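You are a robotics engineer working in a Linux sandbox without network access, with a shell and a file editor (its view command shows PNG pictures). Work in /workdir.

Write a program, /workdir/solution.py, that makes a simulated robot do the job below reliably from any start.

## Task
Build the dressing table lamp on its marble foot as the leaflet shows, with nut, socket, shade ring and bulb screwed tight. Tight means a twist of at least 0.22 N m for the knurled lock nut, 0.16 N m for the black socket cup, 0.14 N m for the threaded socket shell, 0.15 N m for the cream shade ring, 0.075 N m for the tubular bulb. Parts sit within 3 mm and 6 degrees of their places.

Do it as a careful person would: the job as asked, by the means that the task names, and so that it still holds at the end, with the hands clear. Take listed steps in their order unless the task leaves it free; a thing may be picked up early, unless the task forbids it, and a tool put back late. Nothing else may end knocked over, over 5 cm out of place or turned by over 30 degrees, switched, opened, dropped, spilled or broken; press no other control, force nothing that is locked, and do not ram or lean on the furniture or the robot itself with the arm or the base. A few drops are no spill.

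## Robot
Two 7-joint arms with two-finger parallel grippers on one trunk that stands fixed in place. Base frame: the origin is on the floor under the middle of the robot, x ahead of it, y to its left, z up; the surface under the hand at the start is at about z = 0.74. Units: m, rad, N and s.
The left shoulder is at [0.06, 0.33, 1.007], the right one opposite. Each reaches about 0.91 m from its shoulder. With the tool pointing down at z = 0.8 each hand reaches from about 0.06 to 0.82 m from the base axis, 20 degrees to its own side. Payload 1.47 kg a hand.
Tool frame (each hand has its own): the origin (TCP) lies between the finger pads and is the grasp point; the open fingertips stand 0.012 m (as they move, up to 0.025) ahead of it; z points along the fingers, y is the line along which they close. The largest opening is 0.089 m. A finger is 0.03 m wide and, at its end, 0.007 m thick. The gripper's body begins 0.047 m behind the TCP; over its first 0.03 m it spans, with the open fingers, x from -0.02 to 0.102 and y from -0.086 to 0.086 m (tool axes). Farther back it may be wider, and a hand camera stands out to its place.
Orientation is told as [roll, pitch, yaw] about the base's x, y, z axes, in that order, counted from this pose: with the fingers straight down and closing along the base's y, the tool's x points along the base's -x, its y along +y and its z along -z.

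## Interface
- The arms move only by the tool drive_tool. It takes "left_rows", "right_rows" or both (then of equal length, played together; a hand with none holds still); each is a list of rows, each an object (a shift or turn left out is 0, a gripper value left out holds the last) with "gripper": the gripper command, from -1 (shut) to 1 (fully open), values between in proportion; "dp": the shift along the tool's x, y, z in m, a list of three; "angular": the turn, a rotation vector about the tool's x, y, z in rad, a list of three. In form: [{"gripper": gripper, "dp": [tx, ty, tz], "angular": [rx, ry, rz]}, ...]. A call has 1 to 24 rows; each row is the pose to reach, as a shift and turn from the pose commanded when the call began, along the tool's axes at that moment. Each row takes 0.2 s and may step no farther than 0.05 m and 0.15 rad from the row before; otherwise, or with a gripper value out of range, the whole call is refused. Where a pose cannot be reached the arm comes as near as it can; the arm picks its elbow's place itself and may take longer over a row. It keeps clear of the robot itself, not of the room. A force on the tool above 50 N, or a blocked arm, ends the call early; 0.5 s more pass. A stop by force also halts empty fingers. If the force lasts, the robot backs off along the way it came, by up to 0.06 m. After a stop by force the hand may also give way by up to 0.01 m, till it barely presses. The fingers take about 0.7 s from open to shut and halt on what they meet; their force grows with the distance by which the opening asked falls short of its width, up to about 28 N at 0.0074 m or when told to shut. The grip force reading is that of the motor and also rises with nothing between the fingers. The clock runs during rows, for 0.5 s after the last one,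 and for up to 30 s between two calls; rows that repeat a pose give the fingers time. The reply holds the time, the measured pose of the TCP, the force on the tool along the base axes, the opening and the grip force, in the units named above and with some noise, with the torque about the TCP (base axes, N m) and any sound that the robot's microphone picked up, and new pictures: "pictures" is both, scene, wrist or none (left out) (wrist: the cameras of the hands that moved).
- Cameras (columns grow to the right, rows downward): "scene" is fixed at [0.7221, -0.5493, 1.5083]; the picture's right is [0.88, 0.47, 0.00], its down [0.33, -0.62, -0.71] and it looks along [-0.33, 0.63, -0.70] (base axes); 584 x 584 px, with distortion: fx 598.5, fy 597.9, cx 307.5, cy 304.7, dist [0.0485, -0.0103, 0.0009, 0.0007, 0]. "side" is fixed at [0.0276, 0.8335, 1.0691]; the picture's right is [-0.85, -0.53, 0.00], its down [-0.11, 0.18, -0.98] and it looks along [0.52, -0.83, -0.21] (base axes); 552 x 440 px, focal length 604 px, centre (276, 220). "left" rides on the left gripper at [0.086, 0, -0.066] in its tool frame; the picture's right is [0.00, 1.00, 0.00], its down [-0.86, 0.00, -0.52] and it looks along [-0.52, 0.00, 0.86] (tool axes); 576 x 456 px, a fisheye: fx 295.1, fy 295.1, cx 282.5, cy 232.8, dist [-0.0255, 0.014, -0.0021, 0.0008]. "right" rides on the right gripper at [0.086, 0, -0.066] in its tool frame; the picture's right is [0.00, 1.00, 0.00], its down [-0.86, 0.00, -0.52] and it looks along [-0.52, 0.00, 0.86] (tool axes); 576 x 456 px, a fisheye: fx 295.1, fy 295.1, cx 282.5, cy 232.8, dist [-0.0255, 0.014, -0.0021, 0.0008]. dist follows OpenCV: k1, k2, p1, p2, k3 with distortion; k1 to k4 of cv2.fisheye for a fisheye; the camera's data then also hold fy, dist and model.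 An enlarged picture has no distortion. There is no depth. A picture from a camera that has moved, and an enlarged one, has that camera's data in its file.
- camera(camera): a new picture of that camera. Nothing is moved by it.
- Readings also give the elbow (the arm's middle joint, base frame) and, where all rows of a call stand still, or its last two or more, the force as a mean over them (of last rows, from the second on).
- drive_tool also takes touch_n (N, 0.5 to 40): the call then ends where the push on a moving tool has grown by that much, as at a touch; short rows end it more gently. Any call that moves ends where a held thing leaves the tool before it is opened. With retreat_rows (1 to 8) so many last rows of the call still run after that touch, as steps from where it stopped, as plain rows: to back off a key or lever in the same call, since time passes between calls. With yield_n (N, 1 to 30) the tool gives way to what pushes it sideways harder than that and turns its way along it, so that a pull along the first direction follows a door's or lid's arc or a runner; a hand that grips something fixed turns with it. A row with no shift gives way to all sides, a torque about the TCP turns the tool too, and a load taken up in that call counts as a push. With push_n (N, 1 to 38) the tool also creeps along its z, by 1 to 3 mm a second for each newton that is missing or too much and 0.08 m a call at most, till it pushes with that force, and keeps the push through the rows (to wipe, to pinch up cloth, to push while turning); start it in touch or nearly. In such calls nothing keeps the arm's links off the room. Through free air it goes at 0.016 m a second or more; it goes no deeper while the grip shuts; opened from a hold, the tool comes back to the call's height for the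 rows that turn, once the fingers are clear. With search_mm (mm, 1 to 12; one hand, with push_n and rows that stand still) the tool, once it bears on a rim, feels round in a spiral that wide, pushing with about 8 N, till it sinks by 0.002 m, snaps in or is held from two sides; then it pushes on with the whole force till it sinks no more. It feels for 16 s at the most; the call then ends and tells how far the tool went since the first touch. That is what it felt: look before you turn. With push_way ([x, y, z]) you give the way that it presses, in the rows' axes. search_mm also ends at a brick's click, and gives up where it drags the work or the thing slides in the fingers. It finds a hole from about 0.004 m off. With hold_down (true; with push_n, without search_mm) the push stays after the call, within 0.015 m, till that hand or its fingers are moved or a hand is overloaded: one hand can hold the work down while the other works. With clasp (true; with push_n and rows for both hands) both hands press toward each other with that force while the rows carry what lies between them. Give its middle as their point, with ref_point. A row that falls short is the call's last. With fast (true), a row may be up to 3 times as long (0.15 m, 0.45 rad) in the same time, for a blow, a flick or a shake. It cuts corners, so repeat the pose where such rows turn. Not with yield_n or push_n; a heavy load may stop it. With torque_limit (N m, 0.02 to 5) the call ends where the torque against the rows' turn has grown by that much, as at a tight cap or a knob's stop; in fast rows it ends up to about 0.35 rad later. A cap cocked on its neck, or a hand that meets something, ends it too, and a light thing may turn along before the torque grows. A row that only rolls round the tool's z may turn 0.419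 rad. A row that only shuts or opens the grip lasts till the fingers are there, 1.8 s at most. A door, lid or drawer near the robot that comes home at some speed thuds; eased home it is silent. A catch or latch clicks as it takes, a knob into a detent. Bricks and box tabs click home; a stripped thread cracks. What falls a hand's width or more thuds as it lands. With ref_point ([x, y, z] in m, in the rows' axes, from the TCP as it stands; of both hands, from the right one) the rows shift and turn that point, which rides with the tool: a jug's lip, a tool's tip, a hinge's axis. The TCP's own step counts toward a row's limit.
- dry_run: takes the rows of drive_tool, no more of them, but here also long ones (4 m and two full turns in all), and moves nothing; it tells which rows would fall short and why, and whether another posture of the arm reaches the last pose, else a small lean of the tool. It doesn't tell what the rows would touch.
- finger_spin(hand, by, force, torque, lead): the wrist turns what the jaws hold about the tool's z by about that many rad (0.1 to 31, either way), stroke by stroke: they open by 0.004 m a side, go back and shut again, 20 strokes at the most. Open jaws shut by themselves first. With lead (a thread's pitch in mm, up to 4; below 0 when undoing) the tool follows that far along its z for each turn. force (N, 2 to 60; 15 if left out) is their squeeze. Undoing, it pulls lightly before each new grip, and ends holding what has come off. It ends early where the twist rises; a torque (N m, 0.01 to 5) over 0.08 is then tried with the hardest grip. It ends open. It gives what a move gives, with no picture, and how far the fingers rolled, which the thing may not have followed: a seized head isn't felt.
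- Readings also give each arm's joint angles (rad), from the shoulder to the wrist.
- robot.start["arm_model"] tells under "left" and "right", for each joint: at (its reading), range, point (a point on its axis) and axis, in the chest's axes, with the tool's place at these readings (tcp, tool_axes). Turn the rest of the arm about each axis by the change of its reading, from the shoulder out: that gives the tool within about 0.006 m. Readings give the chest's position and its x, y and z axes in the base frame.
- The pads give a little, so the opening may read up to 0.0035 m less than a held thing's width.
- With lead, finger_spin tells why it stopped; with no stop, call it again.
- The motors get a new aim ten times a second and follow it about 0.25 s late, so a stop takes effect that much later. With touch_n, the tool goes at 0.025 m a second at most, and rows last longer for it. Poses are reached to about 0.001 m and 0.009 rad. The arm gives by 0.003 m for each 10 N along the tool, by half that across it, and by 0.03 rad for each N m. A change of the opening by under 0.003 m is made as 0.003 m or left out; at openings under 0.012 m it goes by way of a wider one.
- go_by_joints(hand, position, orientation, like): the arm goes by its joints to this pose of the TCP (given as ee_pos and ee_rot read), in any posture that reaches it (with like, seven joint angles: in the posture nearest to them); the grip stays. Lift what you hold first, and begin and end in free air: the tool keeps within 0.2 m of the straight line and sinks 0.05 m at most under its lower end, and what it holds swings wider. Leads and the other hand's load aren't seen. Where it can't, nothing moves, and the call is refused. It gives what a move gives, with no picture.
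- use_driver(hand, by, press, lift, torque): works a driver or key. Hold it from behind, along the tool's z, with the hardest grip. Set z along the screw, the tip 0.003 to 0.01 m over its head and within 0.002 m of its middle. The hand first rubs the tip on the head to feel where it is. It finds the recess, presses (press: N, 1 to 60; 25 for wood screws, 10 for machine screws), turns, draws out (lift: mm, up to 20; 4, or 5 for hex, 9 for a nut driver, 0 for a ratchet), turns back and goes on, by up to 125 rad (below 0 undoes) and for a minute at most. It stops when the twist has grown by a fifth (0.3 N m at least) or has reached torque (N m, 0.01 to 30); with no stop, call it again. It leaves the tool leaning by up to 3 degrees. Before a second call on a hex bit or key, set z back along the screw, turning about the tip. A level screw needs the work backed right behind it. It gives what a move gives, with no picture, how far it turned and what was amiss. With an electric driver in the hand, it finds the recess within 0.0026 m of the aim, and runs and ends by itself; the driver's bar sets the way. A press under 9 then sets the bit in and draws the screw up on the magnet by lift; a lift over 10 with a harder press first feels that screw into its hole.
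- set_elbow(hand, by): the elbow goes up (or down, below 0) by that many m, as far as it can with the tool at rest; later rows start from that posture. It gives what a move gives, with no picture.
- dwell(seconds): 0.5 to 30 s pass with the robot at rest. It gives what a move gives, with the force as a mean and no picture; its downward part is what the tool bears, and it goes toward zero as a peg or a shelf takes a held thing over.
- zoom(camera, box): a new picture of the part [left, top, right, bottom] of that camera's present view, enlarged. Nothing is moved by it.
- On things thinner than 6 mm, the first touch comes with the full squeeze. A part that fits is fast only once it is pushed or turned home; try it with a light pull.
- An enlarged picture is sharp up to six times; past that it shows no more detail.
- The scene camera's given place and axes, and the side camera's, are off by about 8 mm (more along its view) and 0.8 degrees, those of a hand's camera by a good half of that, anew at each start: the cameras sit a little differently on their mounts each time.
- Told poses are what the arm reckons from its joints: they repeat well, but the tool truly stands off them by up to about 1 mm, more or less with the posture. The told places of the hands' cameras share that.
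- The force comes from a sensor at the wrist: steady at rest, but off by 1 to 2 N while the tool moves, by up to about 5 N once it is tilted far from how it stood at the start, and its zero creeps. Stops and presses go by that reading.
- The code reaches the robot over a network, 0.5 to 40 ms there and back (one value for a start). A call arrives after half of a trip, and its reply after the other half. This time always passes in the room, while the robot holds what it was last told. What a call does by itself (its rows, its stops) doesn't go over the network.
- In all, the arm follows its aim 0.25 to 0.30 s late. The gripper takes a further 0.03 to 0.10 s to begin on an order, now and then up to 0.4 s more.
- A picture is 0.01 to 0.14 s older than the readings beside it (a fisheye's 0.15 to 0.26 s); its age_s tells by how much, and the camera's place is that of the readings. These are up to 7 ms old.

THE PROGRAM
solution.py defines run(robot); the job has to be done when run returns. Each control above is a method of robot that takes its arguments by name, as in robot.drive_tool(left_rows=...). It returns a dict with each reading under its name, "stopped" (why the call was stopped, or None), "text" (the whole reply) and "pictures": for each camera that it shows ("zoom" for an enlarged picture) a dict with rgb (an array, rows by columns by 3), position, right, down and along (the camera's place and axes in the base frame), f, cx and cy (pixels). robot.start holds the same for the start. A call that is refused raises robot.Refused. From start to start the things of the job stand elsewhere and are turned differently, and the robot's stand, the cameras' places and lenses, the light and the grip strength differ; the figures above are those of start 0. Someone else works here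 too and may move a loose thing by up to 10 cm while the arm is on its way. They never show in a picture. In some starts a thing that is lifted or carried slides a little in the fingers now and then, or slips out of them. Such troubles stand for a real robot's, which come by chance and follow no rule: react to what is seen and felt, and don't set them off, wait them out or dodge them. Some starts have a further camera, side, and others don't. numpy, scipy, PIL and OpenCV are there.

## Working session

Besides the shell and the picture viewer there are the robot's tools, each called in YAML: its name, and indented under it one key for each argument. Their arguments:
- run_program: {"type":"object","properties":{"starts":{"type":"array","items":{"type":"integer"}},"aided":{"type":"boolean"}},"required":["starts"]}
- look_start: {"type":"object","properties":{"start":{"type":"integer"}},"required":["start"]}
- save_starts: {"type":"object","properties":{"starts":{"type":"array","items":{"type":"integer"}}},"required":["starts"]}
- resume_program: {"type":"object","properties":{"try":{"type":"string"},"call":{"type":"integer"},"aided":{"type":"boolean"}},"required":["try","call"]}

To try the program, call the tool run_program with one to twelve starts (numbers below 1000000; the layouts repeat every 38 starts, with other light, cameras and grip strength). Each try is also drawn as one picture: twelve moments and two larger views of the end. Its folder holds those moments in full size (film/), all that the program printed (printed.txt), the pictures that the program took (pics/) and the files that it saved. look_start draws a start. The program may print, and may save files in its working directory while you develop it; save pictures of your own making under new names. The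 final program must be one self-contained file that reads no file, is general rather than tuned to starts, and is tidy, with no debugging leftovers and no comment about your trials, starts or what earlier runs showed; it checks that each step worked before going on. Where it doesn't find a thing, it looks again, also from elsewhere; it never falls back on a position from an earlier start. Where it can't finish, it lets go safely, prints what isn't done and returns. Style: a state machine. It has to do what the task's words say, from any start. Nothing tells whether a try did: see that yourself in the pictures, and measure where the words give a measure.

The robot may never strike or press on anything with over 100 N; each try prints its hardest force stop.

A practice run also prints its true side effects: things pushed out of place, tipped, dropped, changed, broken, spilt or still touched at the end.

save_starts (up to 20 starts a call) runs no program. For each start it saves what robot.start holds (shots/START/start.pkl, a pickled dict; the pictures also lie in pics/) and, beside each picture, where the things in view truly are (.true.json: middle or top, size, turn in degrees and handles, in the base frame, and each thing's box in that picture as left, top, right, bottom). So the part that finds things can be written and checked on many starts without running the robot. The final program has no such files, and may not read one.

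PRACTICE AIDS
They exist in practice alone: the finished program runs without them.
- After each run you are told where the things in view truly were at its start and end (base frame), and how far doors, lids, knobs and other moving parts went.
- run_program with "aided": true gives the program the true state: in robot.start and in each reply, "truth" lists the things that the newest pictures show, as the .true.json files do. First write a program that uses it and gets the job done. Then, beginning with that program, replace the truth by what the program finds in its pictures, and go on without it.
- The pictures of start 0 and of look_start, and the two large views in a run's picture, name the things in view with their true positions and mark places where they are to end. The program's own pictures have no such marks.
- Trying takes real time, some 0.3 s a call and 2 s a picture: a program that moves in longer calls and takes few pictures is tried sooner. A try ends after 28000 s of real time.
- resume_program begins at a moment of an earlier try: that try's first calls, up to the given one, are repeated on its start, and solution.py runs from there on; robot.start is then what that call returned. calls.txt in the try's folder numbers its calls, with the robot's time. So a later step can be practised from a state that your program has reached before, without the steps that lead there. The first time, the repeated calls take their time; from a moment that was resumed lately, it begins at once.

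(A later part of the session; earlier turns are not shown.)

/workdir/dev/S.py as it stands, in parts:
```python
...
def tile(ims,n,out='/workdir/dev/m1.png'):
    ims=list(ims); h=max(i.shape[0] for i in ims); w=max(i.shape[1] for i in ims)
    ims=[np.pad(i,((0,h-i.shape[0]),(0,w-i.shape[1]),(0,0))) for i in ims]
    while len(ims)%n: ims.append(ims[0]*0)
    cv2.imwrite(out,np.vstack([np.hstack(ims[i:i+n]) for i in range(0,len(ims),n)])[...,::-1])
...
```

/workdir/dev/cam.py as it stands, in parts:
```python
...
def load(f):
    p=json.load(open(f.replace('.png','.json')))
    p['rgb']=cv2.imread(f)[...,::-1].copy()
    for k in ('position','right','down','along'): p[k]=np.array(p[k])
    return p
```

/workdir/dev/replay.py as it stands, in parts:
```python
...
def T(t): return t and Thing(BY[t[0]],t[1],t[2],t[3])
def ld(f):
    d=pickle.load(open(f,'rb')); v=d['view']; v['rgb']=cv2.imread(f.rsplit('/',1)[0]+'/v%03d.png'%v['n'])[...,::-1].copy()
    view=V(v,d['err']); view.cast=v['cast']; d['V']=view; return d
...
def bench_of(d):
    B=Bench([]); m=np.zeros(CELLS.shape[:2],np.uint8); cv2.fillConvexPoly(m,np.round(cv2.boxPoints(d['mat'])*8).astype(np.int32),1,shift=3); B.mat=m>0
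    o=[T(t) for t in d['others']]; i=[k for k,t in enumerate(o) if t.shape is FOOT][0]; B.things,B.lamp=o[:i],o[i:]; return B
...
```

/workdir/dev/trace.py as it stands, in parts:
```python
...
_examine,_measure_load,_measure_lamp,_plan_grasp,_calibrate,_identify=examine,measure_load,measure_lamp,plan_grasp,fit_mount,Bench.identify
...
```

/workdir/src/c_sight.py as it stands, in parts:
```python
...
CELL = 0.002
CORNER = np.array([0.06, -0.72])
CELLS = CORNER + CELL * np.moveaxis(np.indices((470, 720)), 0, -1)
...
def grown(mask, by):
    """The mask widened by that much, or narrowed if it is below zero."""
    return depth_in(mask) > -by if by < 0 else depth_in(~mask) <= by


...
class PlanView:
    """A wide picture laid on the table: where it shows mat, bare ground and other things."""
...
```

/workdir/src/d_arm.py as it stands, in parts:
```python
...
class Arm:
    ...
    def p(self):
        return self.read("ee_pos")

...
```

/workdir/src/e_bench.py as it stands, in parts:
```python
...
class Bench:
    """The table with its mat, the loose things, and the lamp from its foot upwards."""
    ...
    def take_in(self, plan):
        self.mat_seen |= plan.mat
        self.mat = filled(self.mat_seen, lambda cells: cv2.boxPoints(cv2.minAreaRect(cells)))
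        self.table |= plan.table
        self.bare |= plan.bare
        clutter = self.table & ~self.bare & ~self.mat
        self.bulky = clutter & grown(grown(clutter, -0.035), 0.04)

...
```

run_program:
  starts: [112,113,134,108,109,119,104,114,120,132,117,102]
  aided: true

```text
start 112: the program ran to its end; ended at 1253 s after 498 calls; force stops 0; side effects: none; picture: runs/024_start112/film.png
truly, at the start (base frame, m): brass plinth middle [0.393, 0.105, 0.755], turned -90.0 degrees; teal ceramic ball middle [0.356, -0.023, 0.767], turned 28.0 degrees; brass spacer middle [0.424, 0.053, 0.754], turned -55.0 degrees; walnut drum middle [0.573, 0.105, 0.758], turned -90.0 degrees; brass spacer middle [0.649, 0.073, 0.751], turned 129.0 degrees; pink ceramic bead middle [0.642, -0.069, 0.76], turned -29.0 degrees; porcelain core middle [0.331, -0.126, 0.76], turned 150.0 degrees; brass gallery dish middle [0.444, -0.365, 0.754], turned -9.0 degrees; amber glass chimney middle [0.623, -0.234, 0.791], turned -122.0 degrees; brass crown middle [0.551, -0.009, 0.763], turned -6.0 degrees; knurled lock nut middle [0.647, -0.121, 0.752], turned -177.0 degrees; black socket cup middle [0.347, -0.204, 0.761], turned 154.0 degrees; threaded socket shell middle [0.628, -0.465, 0.762], turned -68.0 degrees; cream shade ring middle [0.629, -0.391, 0.758], turned 70.0 degrees; tubular bulb middle [0.542, -0.462, 0.774], turned -151.0 degrees; marble lamp foot middle [0.493, -0.135, 0.825], turned -90.0 degrees
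truly, at the end (base frame, m): brass plinth middle [0.493, -0.135, 0.781], turned -45.0 degrees; teal ceramic ball middle [0.492, -0.135, 0.805], turned 28.0 degrees; brass spacer middle [0.493, -0.135, 0.856], turned -56.0 degrees; walnut drum middle [0.493, -0.135, 0.842], turned -91.0 degrees; brass spacer middle [0.493, -0.135, 0.828], turned 179.0 degrees; pink ceramic bead middle [0.493, -0.135, 0.872], turned -30.0 degrees; porcelain core middle [0.493, -0.135, 0.925], turned 149.0 degrees; brass gallery dish middle [0.493, -0.135, 0.928], turned -13.0 degrees; amber glass chimney middle [0.493, -0.135, 0.968], turned -122.0 degrees; brass crown middle [0.493, -0.135, 1.018], turned -7.0 degrees; knurled lock nut middle [0.493, -0.135, 0.888], turned 60.0 degrees; black socket cup middle [0.493, -0.135, 0.906], turned 154.0 degrees; threaded socket shell middle [0.493, -0.135, 0.931], turned -17.0 degrees; cream shade ring middle [0.493, -0.135, 0.935], turned 63.0 degrees; tubular bulb middle [0.493, -0.135, 0.964], turned -149.0 degrees
The lamp is built.

start 113: the program ran to its end; ended at 815 s after 610 calls; force stops 0; side effects: none; picture: runs/024_start113/film.png
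truly, at the start (base frame, m): brass plinth middle [0.349, 0.093, 0.755], turned -179.0 degrees; teal ceramic ball middle [0.629, 0.066, 0.767], turned 70.0 degrees; brass spacer middle [0.612, 0.002, 0.754], turned -77.0 degrees; walnut drum middle [0.557, 0.176, 0.758], turned 54.0 degrees; brass spacer middle [0.656, 0.176, 0.745], turned -54.0 degrees; pink ceramic bead middle [0.369, 0.029, 0.76], turned 129.0 degrees; porcelain core middle [0.446, -0.205, 0.769], turned 75.0 degrees; brass gallery dish middle [0.637, -0.333, 0.754], turned -101.0 degrees; amber glass chimney middle [0.71, -0.165, 0.764], turned -91.0 degrees; brass crown middle [0.608, -0.055, 0.763], turned -90.0 degrees; knurled lock nut middle [0.5, 0.106, 0.754], turned 119.0 degrees; black socket cup middle [0.325, 0.158, 0.752], turned -70.0 degrees; threaded socket shell middle [0.534, -0.388, 0.767], turned 10.0 degrees; cream shade ring middle [0.372, -0.266, 0.758], turned 41.0 degrees; tubular bulb middle [0.415, -0.38, 0.783], turned -18.0 degrees; marble lamp foot middle [0.493, -0.085, 0.825], turned -90.0 degrees
truly, at the end (base frame, m): brass plinth middle [0.493, -0.086, 0.781], turned -178.0 degrees; teal ceramic ball middle [0.492, -0.085, 0.805], turned 70.0 degrees; brass spacer middle [0.493, -0.085, 0.828], turned -92.0 degrees; walnut drum middle [0.493, -0.085, 0.842], turned 53.0 degrees; brass spacer middle [0.656, 0.176, 0.745], turned -54.0 degrees; pink ceramic bead middle [0.369, 0.029, 0.76], turned 129.0 degrees; porcelain core middle [0.446, -0.205, 0.769], turned 75.0 degrees; brass gallery dish middle [0.637, -0.333, 0.754], turned -101.0 degrees; amber glass chimney middle [0.71, -0.165, 0.764], turned -91.0 degrees; brass crown middle [0.608, -0.055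, 0.763], turned -90.0 degrees; knurled lock nut middle [0.5, 0.106, 0.754], turned 119.0 degrees; black socket cup middle [0.325, 0.158, 0.752], turned -70.0 degrees; threaded socket shell middle [0.534, -0.388, 0.767], turned 10.0 degrees; cream shade ring middle [0.372, -0.266, 0.758], turned 41.0 degrees; tubular bulb middle [0.415, -0.38, 0.783], turned -18.0 degrees
Trouble: there is no way to take the brass spacer.
Trouble: there is no way to take the brass spacer.
Trouble: there is no way to take the brass spacer.
Trouble: the brass spacer is hard to come by.
Trouble: there is no way to take the brass spacer.
Trouble: there is no way to take the brass spacer.
Trouble: the brass spacer is hard to come by.
Trouble: there is no way to take the brass spacer.
Trouble: there is no way to take the brass spacer.
Trouble: the brass spacer is not in sight.
Trouble: there is no way to take the brass spacer.
Trouble: the brass spacer is hard to come by.
Trouble: there is no way to take the brass spacer.
Not done: brass spacer, pink bead, lock nut, socket cup, porcelain core, socket shell, gallery dish, shade ring, bulb, glass chimney, brass crown

start 134: the program ran to its end; ended at 1294 s after 516 calls; force stops 0; side effects: none; picture: runs/024_start134/film.png
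truly, at the start (base frame, m): brass plinth middle [0.286, 0.212, 0.753], turned -55.0 degrees; teal ceramic ball middle [0.283, 0.31, 0.764], turned 61.0 degrees; brass spacer middle [0.378, 0.299, 0.754], turned -1.0 degrees; walnut drum middle [0.568, 0.099, 0.758], turned -94.0 degrees; brass spacer middle [0.461, 0.329, 0.754], turned -55.0 degrees; pink ceramic bead middle [0.398, 0.187, 0.76], turned 1.0 degrees; porcelain core middle [0.31, -0.058, 0.769], turned 41.0 degrees; brass gallery dish middle [0.403, -0.166, 0.754], turned 158.0 degrees; amber glass chimney middle [0.645, -0.08, 0.763], turned 71.0 degrees; brass crown middle [0.6, 0.277, 0.761], turned 71.0 degrees; knurled lock nut middle [0.606, 0.155, 0.749], turned 82.0 degrees; black socket cup middle [0.466, -0.048, 0.761], turned -174.0 degrees; threaded socket shell middle [0.54, -0.149, 0.767], turned 10.0 degrees; cream shade ring middle [0.319, -0.306, 0.749], turned -86.0 degrees; tubular bulb middle [0.556, -0.208, 0.783], turned 5.0 degrees; marble lamp foot middle [0.443, 0.065, 0.825], turned -90.0 degrees
truly, at the end (base frame, m): brass plinth middle [0.442, 0.065, 0.781], turned -151.0 degrees; teal ceramic ball middle [0.443, 0.065, 0.805], turned -130.0 degrees; brass spacer middle [0.443, 0.065, 0.856], turned -2.0 degrees; walnut drum middle [0.443, 0.065, 0.842], turned -95.0 degrees; brass spacer middle [0.443, 0.065, 0.828], turned -56.0 degrees; pink ceramic bead middle [0.443, 0.064, 0.872], turned 0.0 degrees; porcelain core middle [0.443, 0.065, 0.925], turned 7.0 degrees; brass gallery dish middle [0.443, 0.065, 0.928], turned 153.0 degrees; amber glass chimney middle [0.443, 0.065, 0.968], turned 20.0 degrees; brass crown middle [0.444, 0.065, 1.018], turned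 -169.0 degrees; knurled lock nut middle [0.443, 0.065, 0.888], turned 150.0 degrees; black socket cup middle [0.443, 0.065, 0.906], turned -168.0 degrees; threaded socket shell middle [0.443, 0.065, 0.931], turned 13.0 degrees; cream shade ring middle [0.443, 0.065, 0.935], turned -95.0 degrees; tubular bulb middle [0.443, 0.065, 0.964], turned -1.0 degrees; yellow t-shirt middle [0.6, -0.478, 0.775], its own corners (two of the hem, then the upper outer ends) [[0.574, -0.436, 0.741], [0.611, -0.475, 0.741], [0.573, -0.591, 0.741], [0.564, -0.508, 0.741]], the middle of its top edge [0.579, -0.51, 0.798], 16% lying open
The lamp is built.

start 108: the program ran to its end; ended at 1199 s after 471 calls; force stops 0; side effects: none; picture: runs/024_start108/film.png
truly, at the start (base frame, m): brass plinth middle [0.356, 0.218, 0.755], turned -81.0 degrees; teal ceramic ball middle [0.522, 0.104, 0.767], turned -77.0 degrees; brass spacer middle [0.275, 0.054, 0.754], turned 179.0 degrees; walnut drum middle [0.49, 0.185, 0.758], turned -169.0 degrees; brass spacer middle [0.557, 0.191, 0.745], turned -105.0 degrees; pink ceramic bead middle [0.254, 0.175, 0.76], turned -89.0 degrees; porcelain core middle [0.224, 0.108, 0.76], turned 141.0 degrees; brass gallery dish middle [0.433, -0.195, 0.754], turned 135.0 degrees; amber glass chimney middle [0.54, -0.115, 0.791], turned 135.0 degrees; brass crown middle [0.551, -0.03, 0.761], turned -8.0 degrees; knurled lock nut middle [0.291, 0.099, 0.754], turned 147.0 degrees; black socket cup middle [0.323, -0.148, 0.761], turned 136.0 degrees; threaded socket shell middle [0.379, -0.272, 0.767], turned 135.0 degrees; cream shade ring middle [0.471, -0.361, 0.754], turned 7.0 degrees; tubular bulb middle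 [0.331, -0.207, 0.783], turned -141.0 degrees; marble lamp foot middle [0.393, -0.035, 0.825], turned -90.0 degrees
truly, at the end (base frame, m): brass plinth middle [0.393, -0.035, 0.781], turned -82.0 degrees; teal ceramic ball middle [0.393, -0.034, 0.805], turned -12.0 degrees; brass spacer middle [0.394, -0.035, 0.828], turned 179.0 degrees; walnut drum middle [0.393, -0.034, 0.842], turned -170.0 degrees; brass spacer middle [0.393, -0.035, 0.856], turned -105.0 degrees; pink ceramic bead middle [0.394, -0.035, 0.872], turned -89.0 degrees; porcelain core middle [0.393, -0.035, 0.925], turned 131.0 degrees; brass gallery dish middle [0.393, -0.035, 0.928], turned 133.0 degrees; amber glass chimney middle [0.393, -0.035, 0.968], turned 135.0 degrees; brass crown middle [0.393, -0.035, 1.018], turned 55.0 degrees; knurled lock nut middle [0.393, -0.035, 0.888], turned 127.0 degrees; black socket cup middle [0.393, -0.035, 0.906], turned 136.0 degrees; threaded socket shell middle [0.393, -0.035, 0.931], turned 133.0 degrees; cream shade ring middle [0.393, -0.035, 0.935], turned 66.0 degrees; tubular bulb middle [0.393, -0.035, 0.964], turned -146.0 degrees; yellow t-shirt middle [0.55, -0.578, 0.775], its own corners (two of the hem, then the upper outer ends) [[0.524, -0.536, 0.741], [0.561, -0.575, 0.741], [0.523, -0.691, 0.741], [0.514, -0.608, 0.741]], the middle of its top edge [0.529, -0.61, 0.798], 16% lying open
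Trouble: the teal ball is not where it was.
The lamp is built.

start 109: the program ran to its end; ended at 1230 s after 484 calls; force stops 0; side effects: none; picture: runs/024_start109/film.png
truly, at the start (base frame, m): brass plinth middle [0.398, 0.275, 0.755], turned 7.0 degrees; teal ceramic ball middle [0.615, 0.188, 0.767], turned 101.0 degrees; brass spacer middle [0.457, 0.303, 0.754], turned -173.0 degrees; walnut drum middle [0.585, 0.266, 0.758], turned 53.0 degrees; brass spacer middle [0.7, 0.136, 0.75], turned 132.0 degrees; pink ceramic bead middle [0.408, 0.188, 0.76], turned -82.0 degrees; porcelain core middle [0.374, 0.065, 0.76], turned 131.0 degrees; brass gallery dish middle [0.43, -0.228, 0.754], turned 175.0 degrees; amber glass chimney middle [0.746, -0.06, 0.764], turned -96.0 degrees; brass crown middle [0.704, 0.251, 0.76], turned 147.0 degrees; knurled lock nut middle [0.484, 0.21, 0.754], turned -33.0 degrees; black socket cup middle [0.604, -0.047, 0.761], turned 28.0 degrees; threaded socket shell middle [0.656, -0.132, 0.767], turned 2.0 degrees; cream shade ring middle [0.446, -0.092, 0.758], turned 26.0 degrees; tubular bulb middle [0.599, -0.115, 0.783], turned -148.0 degrees; marble lamp foot middle [0.543, 0.065, 0.825], turned -90.0 degrees
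truly, at the end (base frame, m): brass plinth middle [0.543, 0.065, 0.781], turned 6.0 degrees; teal ceramic ball middle [0.543, 0.065, 0.805], turned 101.0 degrees; brass spacer middle [0.543, 0.064, 0.828], turned -174.0 degrees; walnut drum middle [0.543, 0.065, 0.842], turned 53.0 degrees; brass spacer middle [0.543, 0.064, 0.856], turned -42.0 degrees; pink ceramic bead middle [0.543, 0.065, 0.872], turned -82.0 degrees; porcelain core middle [0.543, 0.065, 0.925], turned 113.0 degrees; brass gallery dish middle [0.543, 0.065, 0.928], turned 167.0 degrees; amber glass chimney middle [0.542, 0.065, 0.968], turned -144.0 degrees; brass crown middle [0.542, 0.065, 1.018], turned -151.0 degrees; knurled lock nut middle [0.543, 0.065, 0.888], turned -50.0 degrees; black socket cup middle [0.543, 0.065, 0.906], turned 28.0 degrees; threaded socket shell middle [0.543, 0.065, 0.931], turned 3.0 degrees; cream shade ring middle [0.543, 0.065, 0.935], turned 13.0 degrees; tubular bulb middle [0.543, 0.065, 0.964], turned -156.0 degrees
The lamp is built.

start 119: the program ran to its end; ended at 1473 s after 554 calls; force stops 0; side effects: none; picture: runs/024_start119/film.png
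truly, at the start (base frame, m): brass plinth middle [0.239, 0.249, 0.754], turned 4.0 degrees; teal ceramic ball middle [0.56, 0.145, 0.763], turned 48.0 degrees; brass spacer middle [0.267, 0.019, 0.754], turned 168.0 degrees; walnut drum middle [0.548, 0.015, 0.757], turned -107.0 degrees; brass spacer middle [0.552, 0.216, 0.75], turned 60.0 degrees; pink ceramic bead middle [0.335, 0.203, 0.76], turned 145.0 degrees; porcelain core middle [0.534, -0.135, 0.769], turned 46.0 degrees; brass gallery dish middle [0.31, -0.208, 0.754], turned -179.0 degrees; amber glass chimney middle [0.611, -0.079, 0.764], turned 82.0 degrees; brass crown middle [0.466, 0.169, 0.763], turned -169.0 degrees; knurled lock nut middle [0.278, 0.109, 0.754], turned 170.0 degrees; black socket cup middle [0.275, -0.081, 0.761], turned -111.0 degrees; threaded socket shell middle [0.429, -0.165, 0.767], turned 134.0 degrees; cream shade ring middle [0.555, -0.222, 0.755], turned 76.0 degrees; tubular bulb middle [0.557, -0.276, 0.774], turned 12.0 degrees; marble lamp foot middle [0.393, 0.015, 0.825], turned -90.0 degrees
truly, at the end (base frame, m): brass plinth middle [0.393, 0.015, 0.781], turned -36.0 degrees; teal ceramic ball middle [0.393, 0.016, 0.805], turned -41.0 degrees; brass spacer middle [0.394, 0.016, 0.856], turned 164.0 degrees; walnut drum middle [0.394, 0.016, 0.842], turned -59.0 degrees; brass spacer middle [0.394, 0.016, 0.828], turned 47.0 degrees; pink ceramic bead middle [0.393, 0.016, 0.872], turned 113.0 degrees; porcelain core middle [0.393, 0.016, 0.925], turned 69.0 degrees; brass gallery dish middle [0.393, 0.016, 0.928], turned 176.0 degrees; amber glass chimney middle [0.393, 0.017, 0.968], turned 48.0 degrees; brass crown middle [0.393, 0.016, 1.018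], turned -169.0 degrees; knurled lock nut middle [0.393, 0.016, 0.888], turned 151.0 degrees; black socket cup middle [0.393, 0.016, 0.906], turned -106.0 degrees; threaded socket shell middle [0.393, 0.016, 0.931], turned 136.0 degrees; cream shade ring middle [0.393, 0.016, 0.935], turned 105.0 degrees; tubular bulb middle [0.393, 0.016, 0.964], turned 7.0 degrees; yellow t-shirt middle [0.55, -0.528, 0.775], its own corners (two of the hem, then the upper outer ends) [[0.524, -0.486, 0.741], [0.561, -0.525, 0.741], [0.523, -0.641, 0.741], [0.514, -0.558, 0.741]], the middle of its top edge [0.529, -0.56, 0.798], 16% lying open
Trouble: the right arm fell short.
Trouble: the pink bead is not where it was.
The lamp is built.

start 104: the program ran to its end; ended at 1335 s after 526 calls; force stops 0; side effects: none; picture: runs/024_start104/film.png
truly, at the start (base frame, m): brass plinth middle [0.343, 0.105, 0.755], turned -90.0 degrees; teal ceramic ball middle [0.566, 0.006, 0.767], turned -143.0 degrees; brass spacer middle [0.294, -0.136, 0.754], turned -83.0 degrees; walnut drum middle [0.496, 0.104, 0.758], turned -148.0 degrees; brass spacer middle [0.296, 0.051, 0.754], turned 111.0 degrees; pink ceramic bead middle [0.404, 0.029, 0.76], turned -156.0 degrees; porcelain core middle [0.573, -0.262, 0.769], turned -83.0 degrees; brass gallery dish middle [0.314, -0.341, 0.754], turned 145.0 degrees; amber glass chimney middle [0.653, -0.173, 0.764], turned 91.0 degrees; brass crown middle [0.602, -0.083, 0.76], turned 87.0 degrees; knurled lock nut middle [0.325, -0.029, 0.754], turned -148.0 degrees; black socket cup middle [0.275, -0.238, 0.752], turned 113.0 degrees; threaded socket shell middle [0.609, -0.344, 0.758], turned -133.0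 degrees; cream shade ring middle [0.426, -0.355, 0.758], turned 32.0 degrees; tubular bulb middle [0.326, -0.44, 0.783], turned -27.0 degrees; marble lamp foot middle [0.443, -0.135, 0.825], turned -90.0 degrees
truly, at the end (base frame, m): brass plinth middle [0.444, -0.135, 0.781], turned -28.0 degrees; teal ceramic ball middle [0.444, -0.135, 0.805], turned -144.0 degrees; brass spacer middle [0.444, -0.135, 0.828], turned -85.0 degrees; walnut drum middle [0.444, -0.135, 0.842], turned -141.0 degrees; brass spacer middle [0.444, -0.135, 0.856], turned 109.0 degrees; pink ceramic bead middle [0.444, -0.135, 0.872], turned -158.0 degrees; porcelain core middle [0.444, -0.135, 0.925], turned -66.0 degrees; brass gallery dish middle [0.445, -0.135, 0.928], turned 138.0 degrees; amber glass chimney middle [0.444, -0.135, 0.968], turned -126.0 degrees; brass crown middle [0.444, -0.135, 1.018], turned 102.0 degrees; knurled lock nut middle [0.444, -0.135, 0.888], turned -163.0 degrees; black socket cup middle [0.444, -0.135, 0.906], turned 119.0 degrees; threaded socket shell middle [0.444, -0.135, 0.931], turned -133.0 degrees; cream shade ring middle [0.444, -0.135, 0.935], turned 22.0 degrees; tubular bulb middle [0.444, -0.135, 0.964], turned -46.0 degrees
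Trouble: there is no free way for the right arm.
The lamp is built.

start 114: the program ran to its end; ended at 1262 s after 508 calls; force stops 0; side effects: none; picture: runs/024_start114/film.png
truly, at the start (base frame, m): brass plinth middle [0.343, 0.305, 0.755], turned -90.0 degrees; teal ceramic ball middle [0.489, 0.205, 0.767], turned 116.0 degrees; brass spacer middle [0.342, 0.243, 0.754], turned 88.0 degrees; walnut drum middle [0.582, 0.282, 0.758], turned 157.0 degrees; brass spacer middle [0.287, 0.239, 0.751], turned -28.0 degrees; pink ceramic bead middle [0.305, 0.161, 0.76], turned 177.0 degrees; porcelain core middle [0.255, -0.038, 0.751], turned -87.0 degrees; brass gallery dish middle [0.347, -0.254, 0.752], turned -149.0 degrees; amber glass chimney middle [0.59, -0.048, 0.791], turned -172.0 degrees; brass crown middle [0.59, 0.072, 0.763], turned 180.0 degrees; knurled lock nut middle [0.436, 0.299, 0.754], turned -92.0 degrees; black socket cup middle [0.612, 0.133, 0.752], turned -84.0 degrees; threaded socket shell middle [0.425, -0.122, 0.767], turned -90.0 degrees; cream shade ring middle [0.354, -0.154, 0.758], turned 175.0 degrees; tubular bulb middle [0.57, -0.133, 0.783], turned -132.0 degrees; marble lamp foot middle [0.443, 0.065, 0.825], turned -90.0 degrees
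truly, at the end (base frame, m): brass plinth middle [0.443, 0.065, 0.781], turned -90.0 degrees; teal ceramic ball middle [0.443, 0.065, 0.805], turned 112.0 degrees; brass spacer middle [0.444, 0.065, 0.828], turned 162.0 degrees; walnut drum middle [0.443, 0.065, 0.842], turned 158.0 degrees; brass spacer middle [0.443, 0.065, 0.856], turned -65.0 degrees; pink ceramic bead middle [0.444, 0.065, 0.872], turned 176.0 degrees; porcelain core middle [0.443, 0.065, 0.925], turned -174.0 degrees; brass gallery dish middle [0.444, 0.065, 0.928], turned -149.0 degrees; amber glass chimney middle [0.444, 0.065, 0.968], turned -173.0 degrees; brass crown middle [0.444, 0.065, 1.018], turned 180.0 degrees; knurled lock nut middle [0.443, 0.065, 0.888], turned -114.0 degrees; black socket cup middle [0.443, 0.065, 0.906], turned -79.0 degrees; threaded socket shell middle [0.443, 0.065, 0.931], turned -88.0 degrees; cream shade ring middle [0.443, 0.065, 0.935], turned 163.0 degrees; tubular bulb middle [0.443, 0.065, 0.964], turned -139.0 degrees; yellow t-shirt middle [0.6, -0.478, 0.775], its own corners (two of the hem, then the upper outer ends) [[0.573, -0.436, 0.741], [0.61, -0.476, 0.741], [0.573, -0.591, 0.741], [0.564, -0.508, 0.741]], the middle of its top edge [0.579, -0.51, 0.798], 16% lying open
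Trouble: the brass spacer has slipped out of the fingers.
The lamp is built.

start 120: the program ran to its end; ended at 1323 s after 519 calls; force stops 0; side effects: none; picture: runs/024_start120/film.png
truly, at the start (base frame, m): brass plinth middle [0.255, 0.047, 0.755], turned 138.0 degrees; teal ceramic ball middle [0.531, 0.052, 0.767], turned 153.0 degrees; brass spacer middle [0.318, 0.039, 0.754], turned 77.0 degrees; walnut drum middle [0.282, 0.128, 0.758], turned 174.0 degrees; brass spacer middle [0.391, 0.133, 0.754], turned -49.0 degrees; pink ceramic bead middle [0.443, 0.092, 0.76], turned -14.0 degrees; porcelain core middle [0.27, -0.184, 0.769], turned 75.0 degrees; brass gallery dish middle [0.311, -0.347, 0.754], turned 88.0 degrees; amber glass chimney middle [0.542, -0.171, 0.791], turned -177.0 degrees; brass crown middle [0.508, -0.055, 0.763], turned -90.0 degrees; knurled lock nut middle [0.254, -0.046, 0.754], turned -47.0 degrees; black socket cup middle [0.189, -0.109, 0.752], turned 29.0 degrees; threaded socket shell middle [0.518, -0.435, 0.754], turned 171.0 degrees; cream shade ring middle [0.503, -0.244, 0.758], turned 107.0 degrees; tubular bulb middle [0.426, -0.337, 0.783], turned -149.0 degrees; marble lamp foot middle [0.393, -0.085, 0.825], turned -90.0 degrees
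truly, at the end (base frame, m): brass plinth middle [0.393, -0.086, 0.781], turned 136.0 degrees; teal ceramic ball middle [0.393, -0.086, 0.805], turned 153.0 degrees; brass spacer middle [0.394, -0.086, 0.856], turned 77.0 degrees; walnut drum middle [0.394, -0.085, 0.842], turned 173.0 degrees; brass spacer middle [0.394, -0.086, 0.828], turned -49.0 degrees; pink ceramic bead middle [0.394, -0.086, 0.872], turned -13.0 degrees; porcelain core middle [0.393, -0.086, 0.925], turned 59.0 degrees; brass gallery dish middle [0.393, -0.086, 0.928], turned 84.0 degrees; amber glass chimney middle [0.394, -0.085, 0.968], turned -177.0 degrees; brass crown middle [0.393, -0.086, 1.018], turned -90.0 degrees; knurled lock nut middle [0.393, -0.086, 0.888], turned -65.0 degrees; black socket cup middle [0.393, -0.086, 0.906], turned -116.0 degrees; threaded socket shell middle [0.393, -0.086, 0.931], turned 168.0 degrees; cream shade ring middle [0.393, -0.086, 0.935], turned 107.0 degrees; tubular bulb middle [0.393, -0.086, 0.964], turned -155.0 degrees; yellow t-shirt middle [0.55, -0.628, 0.775], its own corners (two of the hem, then the upper outer ends) [[0.524, -0.586, 0.741], [0.561, -0.625, 0.741], [0.523, -0.741, 0.741], [0.514, -0.658, 0.741]], the middle of its top edge [0.529, -0.66, 0.798], 16% lying open
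The lamp is built.

start 132: the program ran to its end; ended at 1268 s after 491 calls; force stops 0; side effects: none; picture: runs/024_start132/film.png
truly, at the start (base frame, m): brass plinth middle [0.453, 0.158, 0.755], turned 38.0 degrees; teal ceramic ball middle [0.528, -0.051, 0.767], turned 174.0 degrees; brass spacer middle [0.484, 0.036, 0.754], turned 89.0 degrees; walnut drum middle [0.549, 0.118, 0.756], turned 147.0 degrees; brass spacer middle [0.263, 0.169, 0.754], turned 55.0 degrees; pink ceramic bead middle [0.255, -0.014, 0.76], turned 60.0 degrees; porcelain core middle [0.59, -0.155, 0.751], turned 77.0 degrees; brass gallery dish middle [0.288, -0.356, 0.754], turned -59.0 degrees; amber glass chimney middle [0.44, -0.219, 0.791], turned 67.0 degrees; brass crown middle [0.352, 0.152, 0.763], turned -27.0 degrees; knurled lock nut middle [0.542, 0.043, 0.754], turned 122.0 degrees; black socket cup middle [0.352, -0.195, 0.761], turned 5.0 degrees; threaded socket shell middle [0.278, -0.259, 0.767], turned 162.0 degrees; cream shade ring middle [0.509, -0.295, 0.758], turned -170.0 degrees; tubular bulb middle [0.513, -0.411, 0.774], turned -52.0 degrees; marble lamp foot middle [0.393, -0.085, 0.825], turned -90.0 degrees
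truly, at the end (base frame, m): brass plinth middle [0.393, -0.085, 0.781], turned 38.0 degrees; teal ceramic ball middle [0.393, -0.086, 0.805], turned 173.0 degrees; brass spacer middle [0.392, -0.086, 0.828], turned 88.0 degrees; walnut drum middle [0.393, -0.086, 0.842], turned 128.0 degrees; brass spacer middle [0.393, -0.086, 0.856], turned 54.0 degrees; pink ceramic bead middle [0.392, -0.086, 0.872], turned 58.0 degrees; porcelain core middle [0.393, -0.085, 0.925], turned -90.0 degrees; brass gallery dish middle [0.393, -0.085, 0.928], turned -66.0 degrees; amber glass chimney middle [0.393, -0.085, 0.968], turned 67.0 degrees; brass crown middle [0.393, -0.085, 1.018], turned -27.0 degrees; knurled lock nut middle [0.393, -0.085, 0.888], turned 109.0 degrees; black socket cup middle [0.393, -0.085, 0.906], turned 5.0 degrees; threaded socket shell middle [0.393, -0.085, 0.931], turned 164.0 degrees; cream shade ring middle [0.393, -0.085, 0.935], turned -179.0 degrees; tubular bulb middle [0.393, -0.085, 0.964], turned -55.0 degrees; yellow t-shirt middle [0.55, -0.628, 0.775], its own corners (two of the hem, then the upper outer ends) [[0.524, -0.586, 0.741], [0.561, -0.625, 0.741], [0.523, -0.741, 0.741], [0.514, -0.658, 0.741]], the middle of its top edge [0.529, -0.66, 0.798], 16% lying open
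Trouble: the shade ring is not where it was.
The lamp is built.

start 117: the program ran to its end; ended at 1160 s after 453 calls; force stops 0; side effects: none; picture: runs/024_start117/film.png
truly, at the start (base frame, m): brass plinth middle [0.425, 0.114, 0.755], turned -26.0 degrees; teal ceramic ball middle [0.634, 0.137, 0.767], turned -89.0 degrees; brass spacer middle [0.351, 0.089, 0.754], turned 47.0 degrees; walnut drum middle [0.626, -0.076, 0.758], turned 41.0 degrees; brass spacer middle [0.553, 0.031, 0.754], turned 137.0 degrees; pink ceramic bead middle [0.504, 0.163, 0.76], turned -150.0 degrees; porcelain core middle [0.391, -0.215, 0.769], turned 148.0 degrees; brass gallery dish middle [0.522, -0.324, 0.754], turned -90.0 degrees; amber glass chimney middle [0.64, -0.172, 0.791], turned -141.0 degrees; brass crown middle [0.351, -0.046, 0.763], turned 146.0 degrees; knurled lock nut middle [0.355, 0.029, 0.754], turned -108.0 degrees; black socket cup middle [0.542, -0.203, 0.761], turned -29.0 degrees; threaded socket shell middle [0.622, -0.353, 0.767], turned 106.0 degrees; cream shade ring middle [0.585, -0.272, 0.758], turned 178.0 degrees; tubular bulb middle [0.662, -0.303, 0.774], turned -59.0 degrees; marble lamp foot middle [0.493, -0.085, 0.825], turned -90.0 degrees
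truly, at the end (base frame, m): brass plinth middle [0.494, -0.085, 0.781], turned 20.0 degrees; teal ceramic ball middle [0.493, -0.086, 0.805], turned -89.0 degrees; brass spacer middle [0.493, -0.085, 0.856], turned 46.0 degrees; walnut drum middle [0.493, -0.085, 0.842], turned 41.0 degrees; brass spacer middle [0.493, -0.085, 0.828], turned 137.0 degrees; pink ceramic bead middle [0.493, -0.085, 0.872], turned -151.0 degrees; porcelain core middle [0.493, -0.085, 0.925], turned 146.0 degrees; brass gallery dish middle [0.494, -0.085, 0.928], turned -96.0 degrees; amber glass chimney middle [0.494, -0.086, 0.968], turned -139.0 degrees; brass crown middle [0.493, -0.086, 1.018], turned 145.0 degrees; knurled lock nut middle [0.493, -0.085, 0.888], turned -48.0 degrees; black socket cup middle [0.493, -0.085, 0.906], turned -29.0 degrees; threaded socket shell middle [0.493, -0.085, 0.931], turned 107.0 degrees; cream shade ring middle [0.493, -0.085, 0.935], turned 154.0 degrees; tubular bulb middle [0.493, -0.085, 0.964], turned -64.0 degrees
Trouble: the lock nut has slipped out of the fingers.
The lamp is built.

start 102: the program ran to its end; ended at 1217 s after 474 calls; force stops 0; side effects: none; picture: runs/024_start102/film.png
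truly, at the start (base frame, m): brass plinth middle [0.403, 0.138, 0.755], turned -49.0 degrees; teal ceramic ball middle [0.261, 0.101, 0.767], turned -75.0 degrees; brass spacer middle [0.245, 0.272, 0.754], turned 75.0 degrees; walnut drum middle [0.548, 0.255, 0.757], turned -103.0 degrees; brass spacer middle [0.488, 0.183, 0.754], turned 113.0 degrees; pink ceramic bead middle [0.594, 0.146, 0.751], turned -12.0 degrees; porcelain core middle [0.224, -0.01, 0.76], turned 43.0 degrees; brass gallery dish middle [0.286, -0.246, 0.754], turned 152.0 degrees; amber glass chimney middle [0.512, -0.055, 0.791], turned -135.0 degrees; brass crown middle [0.335, 0.232, 0.763], turned -106.0 degrees; knurled lock nut middle [0.328, 0.121, 0.754], turned -94.0 degrees; black socket cup middle [0.229, -0.141, 0.752], turned -123.0 degrees; threaded socket shell middle [0.48, -0.191, 0.767], turned -172.0 degrees; cream shade ring middle [0.552, -0.146, 0.756], turned 49.0 degrees; tubular bulb middle [0.563, -0.209, 0.774], turned 98.0 degrees; marble lamp foot middle [0.393, 0.015, 0.825], turned -90.0 degrees
truly, at the end (base frame, m): brass plinth middle [0.393, 0.014, 0.781], turned -50.0 degrees; teal ceramic ball middle [0.393, 0.015, 0.805], turned -75.0 degrees; brass spacer middle [0.392, 0.015, 0.856], turned 74.0 degrees; walnut drum middle [0.393, 0.014, 0.842], turned -52.0 degrees; brass spacer middle [0.393, 0.015, 0.828], turned 112.0 degrees; pink ceramic bead middle [0.393, 0.014, 0.872], turned -15.0 degrees; porcelain core middle [0.393, 0.015, 0.925], turned 52.0 degrees; brass gallery dish middle [0.393, 0.014, 0.928], turned 145.0 degrees; amber glass chimney middle [0.393, 0.014, 0.968], turned -135.0 degrees; brass crown middle [0.393, 0.014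, 1.018], turned -106.0 degrees; knurled lock nut middle [0.393, 0.015, 0.888], turned -105.0 degrees; black socket cup middle [0.393, 0.015, 0.906], turned -123.0 degrees; threaded socket shell middle [0.393, 0.015, 0.931], turned -173.0 degrees; cream shade ring middle [0.393, 0.015, 0.935], turned 132.0 degrees; tubular bulb middle [0.393, 0.015, 0.964], turned 91.0 degrees; yellow t-shirt middle [0.55, -0.528, 0.775], its own corners (two of the hem, then the upper outer ends) [[0.524, -0.486, 0.741], [0.561, -0.525, 0.741], [0.523, -0.641, 0.741], [0.514, -0.558, 0.741]], the middle of its top edge [0.529, -0.56, 0.798], 16% lying open
The lamp is built.
```

```bash
cd /workdir; grep '^#' runs/024_start113/log.txt | sed 's/ax=\[-\?0.0, -\?0.0, -\?1.0\]//g' | awk '/CHECK walnut/{f=1} f' | grep -v 'CHOOSE\|missing \[\]' | cut -c1-190 | head -70
```

```text
# ===== CHECK walnut drum troubles 0
# lamp drum p=[492.5, -86.1, 842.0]  m=0.71 -> drum p=[491.2, -86.1, 842.0]  m=0.76 ERR [-1.8, -1.1, -0.0] tilt 0/0 yaw 53.0
# ===== APPROACH brass spacer troubles 0
# !!!!! TROUBLE there is no way to take the brass spacer
# ===== RECOVER brass spacer troubles 1
# ===== SURVEY brass spacer troubles 1
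# found spacer p=[649.8, 175.0, 754.0]  m=0.61 ERR [-6.2, -1.0, 9.0] tilt 0/0 yaw -54.0
# ===== APPROACH brass spacer troubles 1
# grasp left [0.6498 0.175  0.7754] [ 0.002 -0.     0.   ] firm 4.4 open 41
# examine spacer p=[649.8, 175.0, 754.0]  m=0.61 -> spacer p=[654.1, 175.8, 745.0]  m=0.58 ERR [-1.9, -0.2, -0.0] tilt 0/0 yaw -54.0
# ===== APPROACH brass spacer troubles 1
# !!!!! TROUBLE there is no way to take the brass spacer
# ===== RECOVER brass spacer troubles 2
# ===== SURVEY brass spacer troubles 2
# found spacer p=[649.9, 175.0, 754.0]  m=0.54 ERR [-6.1, -1.0, 9.0] tilt 0/0 yaw -54.0
# ===== SURVEY brass spacer troubles 2
# found spacer p=[650.7, 174.4, 754.0]  m=0.58 ERR [-5.3, -1.6, 9.0] tilt 0/0 yaw -54.0
# ===== SURVEY brass spacer troubles 2
# ===== SURVEY brass spacer troubles 2
# ===== SURVEY brass spacer troubles 2
# ===== SURVEY brass spacer troubles 2
# ===== SURVEY brass spacer troubles 2
# found spacer p=[667.9, 174.6, 745.0]  m=0.66 ERR [11.9, -1.4, 0.0] tilt 0/0 yaw -54.0
# ===== APPROACH brass spacer troubles 2
# grasp left [0.6729 0.1746 0.7664] [ 3.14 -0.    0.  ] firm 4.3 open 41
# examine spacer p=[667.9, 174.6, 745.0]  m=0.66 -> spacer p=[654.8, 175.4, 745.0]  m=0.61 ERR [-1.2, -0.6, -0.0] tilt 0/0 yaw -54.0
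# ===== APPROACH brass spacer troubles 2
# !!!!! TROUBLE there is no way to take the brass spacer
# ===== RECOVER brass spacer troubles 3
# ===== SURVEY brass spacer troubles 3
# found spacer p=[655.5, 179.1, 754.9]  m=0.51 ERR [-0.5, 3.1, 9.9] tilt 0/0 yaw -54.0
# ===== SURVEY brass spacer troubles 3
# ===== SURVEY brass spacer troubles 3
# ===== SURVEY brass spacer troubles 3
# ===== SURVEY brass spacer troubles 3
# ===== SURVEY brass spacer troubles 3
# ===== SURVEY brass spacer troubles 3
# ===== SURVEY brass spacer troubles 3
# ===== SURVEY brass spacer troubles 3
# ===== APPROACH brass spacer troubles 3
# !!!!! TROUBLE the brass spacer is hard to come by
# ===== RECOVER brass spacer troubles 4
# ===== APPROACH brass spacer troubles 4
# grasp left [0.6555 0.1791 0.7763] [ 3.14 -0.    0.  ] firm 4.4 open 41
# examine spacer p=[655.5, 179.1, 754.9]  m=0.51 -> spacer p=[655.0, 175.8, 745.0]  m=0.63 ERR [-1.0, -0.2, 0.0] tilt 0/0 yaw -54.0
# ===== APPROACH brass spacer troubles 4
# !!!!! TROUBLE there is no way to take the brass spacer
# ===== RECOVER brass spacer troubles 5
# ===== SURVEY brass spacer troubles 5
# missing ['brass spacer']
# ===== SURVEY brass spacer troubles 5
# missing ['brass spacer']
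# ===== SURVEY brass spacer troubles 5
# missing ['brass spacer']
# ===== SURVEY brass spacer troubles 5
# missing ['brass spacer']
# ===== SURVEY brass spacer troubles 5
# missing ['brass spacer']
# ===== SURVEY brass spacer troubles 5
# missing ['brass spacer']
# ===== SURVEY brass spacer troubles 5
# found spacer p=[668.4, 174.9, 745.0]  m=0.66 ERR [12.4, -1.1, 0.0] tilt 0/0 yaw -54.0
# ===== APPROACH brass spacer troubles 5
# grasp left [0.6724 0.1749 0.7664] [ 3.14 -0.    0.  ] firm 4.3 open 41
# examine spacer p=[668.4, 174.9, 745.0]  m=0.66 -> spacer p=[654.8, 175.7, 745.0]  m=0.62 ERR [-1.2, -0.3, -0.0] tilt 0/0 yaw -54.0
# ===== APPROACH brass spacer troubles 5
# !!!!! TROUBLE there is no way to take the brass spacer
# ===== RECOVER brass spacer troubles 6
# ===== SURVEY brass spacer troubles 6
# missing ['brass spacer']
```

View /workdir/runs/024_start113/film.png

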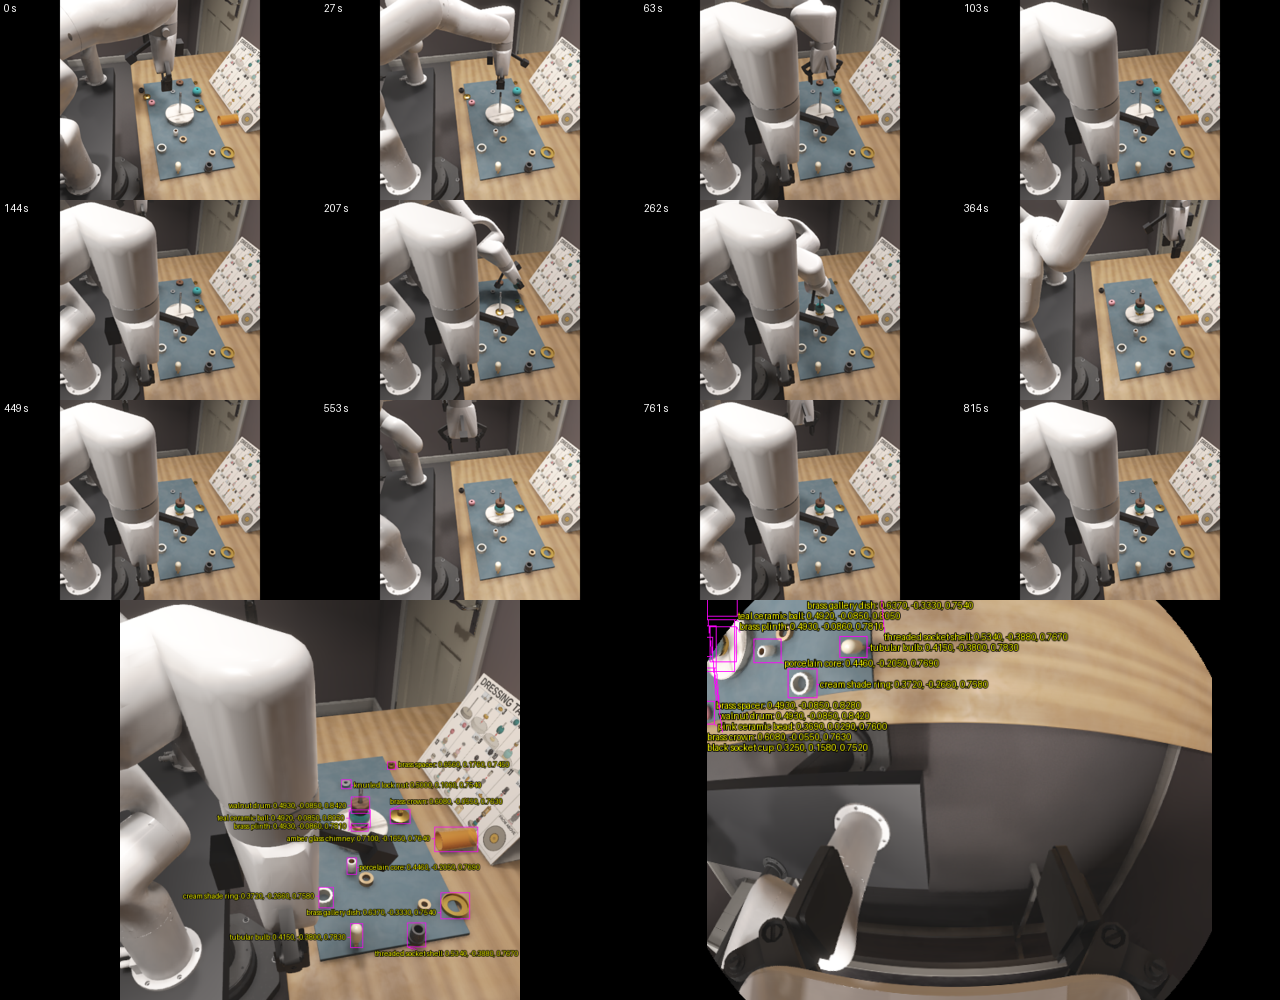

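```bash
cd /workdir/dev; export OMP_NUM_THREADS=1; ls ../runs/024_start113/v*_examine.pkl | head -8; cat > t48.py <<'E'
from replay import *
from fake import scene
fs=sorted(glob.glob('../runs/024_start113/v*_examine.pkl'))
for f in fs[3:7]:
    d=ld(f); B=bench_of(d); box=cv2.boxPoints(d['mat'])[:,::-1]*CELL+CORNER; print(f[-16:],np.round(box,4).tolist(),d['got'][1])
E
python3 t48.py; for s in 112 134 108 109 119; do python3 - <<E
import pickle,glob,cv2,numpy as np
f=sorted(glob.glob('/workdir/runs/024_start$s/v*_examine.pkl'))[-1]; d=pickle.load(open(f,'rb'))
foot=[o for o in d['others'] if o[0]=='marble foot'][0][1]
print($s,np.round(1000*(cv2.boxPoints(d['mat'])[:,::-1]*0.002+[0.06,-0.72]-foot[:2])).tolist())
E
done
```

```text
../runs/024_start113/v106_examine.pkl
../runs/024_start113/v128_examine.pkl
../runs/024_start113/v151_examine.pkl
../runs/024_start113/v172_examine.pkl
../runs/024_start113/v201_examine.pkl
../runs/024_start113/v242_examine.pkl
../runs/024_start113/v320_examine.pkl
../runs/024_start113/v362_examine.pkl
v172_examine.pkl [[0.342, -0.394], [0.342, 0.224], [0.654, 0.224], [0.654, -0.394]] [0.5554 0.1755 0.758 ]
v201_examine.pkl [[0.342, -0.394], [0.342, 0.224], [0.654, 0.224], [0.654, -0.394]] [0.6541 0.1758 0.745 ]
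v242_examine.pkl [[0.338, -0.396], [0.338, 0.228], [0.654, 0.228], [0.654, -0.396]] [0.6548 0.1754 0.745 ]
v320_examine.pkl [[0.338, -0.396], [0.338, 0.23], [0.654, 0.23], [0.654, -0.396]] [0.655  0.1758 0.745 ]
112 [[-151.0, -310.0], [-151.0, 308.0], [147.0, 308.0], [147.0, -310.0]]
134 [[153.0, -307.0], [-149.0, -307.0], [-149.0, 307.0], [153.0, 307.0]]
108 [[-149.0, -309.0], [-149.0, 307.0], [147.0, 307.0], [147.0, -309.0]]
109 [[-150.0, -307.0], [-150.0, 309.0], [148.0, 309.0], [148.0, -307.0]]
119 [[-149.0, -310.0], [-149.0, 306.0], [149.0, 306.0], [149.0, -310.0]]
```

```bash
cd /workdir/dev; export OMP_NUM_THREADS=1; cat > t49.py <<'E'
from replay import *
ims=[]; B=Bench([])
for f in sorted(glob.glob('../runs/'+sys.argv[1]+'/v*_plan.pkl'))[:int(sys.argv[2])]:
    d=ld(f); foot=T(d['lamp'][0]); P=PlanView(d['V'],B.mat); B.take_in(P)
    true=np.all(np.abs(CELLS-foot.p[:2])<[0.149,0.307],axis=2); over=(P.mat&~grown(true,0.004)).sum(); print(f[-12:-9],over,CELLS[P.mat].max(0),CELLS[P.mat].min(0),d['V'].p)
    if over>20:
        im=cv2.remap(d['V'].rgb,P.pixels,None,cv2.INTER_LINEAR)*P.seen[...,None]; e=P.mat&~grown(P.mat,-0.002); im[e]=(255,0,0); ims.append(cv2.resize(im[100:400,130:520][::-1,::-1].astype(np.uint8),None,fx=1.6,fy=1.6))
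tile(ims[:4],2)
E
python3 t49.py 024_start113 12
```

```text
052 0 [0.64 0.22] [ 0.342 -0.392] [0.3386 0.0538 1.1807]
080 285 [0.65  0.224] [ 0.344 -0.394] [ 0.3514 -0.2185  1.1836]
089 626 [0.654 0.222] [ 0.346 -0.392] [ 0.4761 -0.2771  1.1833]
097 0 [0.64 0.22] [ 0.346 -0.394] [0.4587 0.1345 1.1816]
101 0 [0.64 0.22] [ 0.342 -0.392] [0.2785 0.2148 1.1813]
195 0 [0.642 0.22 ] [ 0.426 -0.394] [0.436  0.1759 1.1345]
207 0 [0.642 0.22 ] [ 0.426 -0.394] [0.437  0.1761 1.1349]
212 0 [0.642 0.22 ] [ 0.346 -0.394] [0.4585 0.134  1.1815]
216 0 [0.64 0.22] [ 0.342 -0.392] [0.3384 0.0543 1.1816]
221 0 [0.64 0.22] [ 0.34  -0.394] [0.2784 0.2145 1.181 ]
228 300 [0.648 0.228] [ 0.354 -0.39 ] [ 0.5111 -0.1083  1.1841]
232 63 [0.642 0.224] [ 0.338 -0.392] [ 0.2712 -0.0477  1.1837]
```

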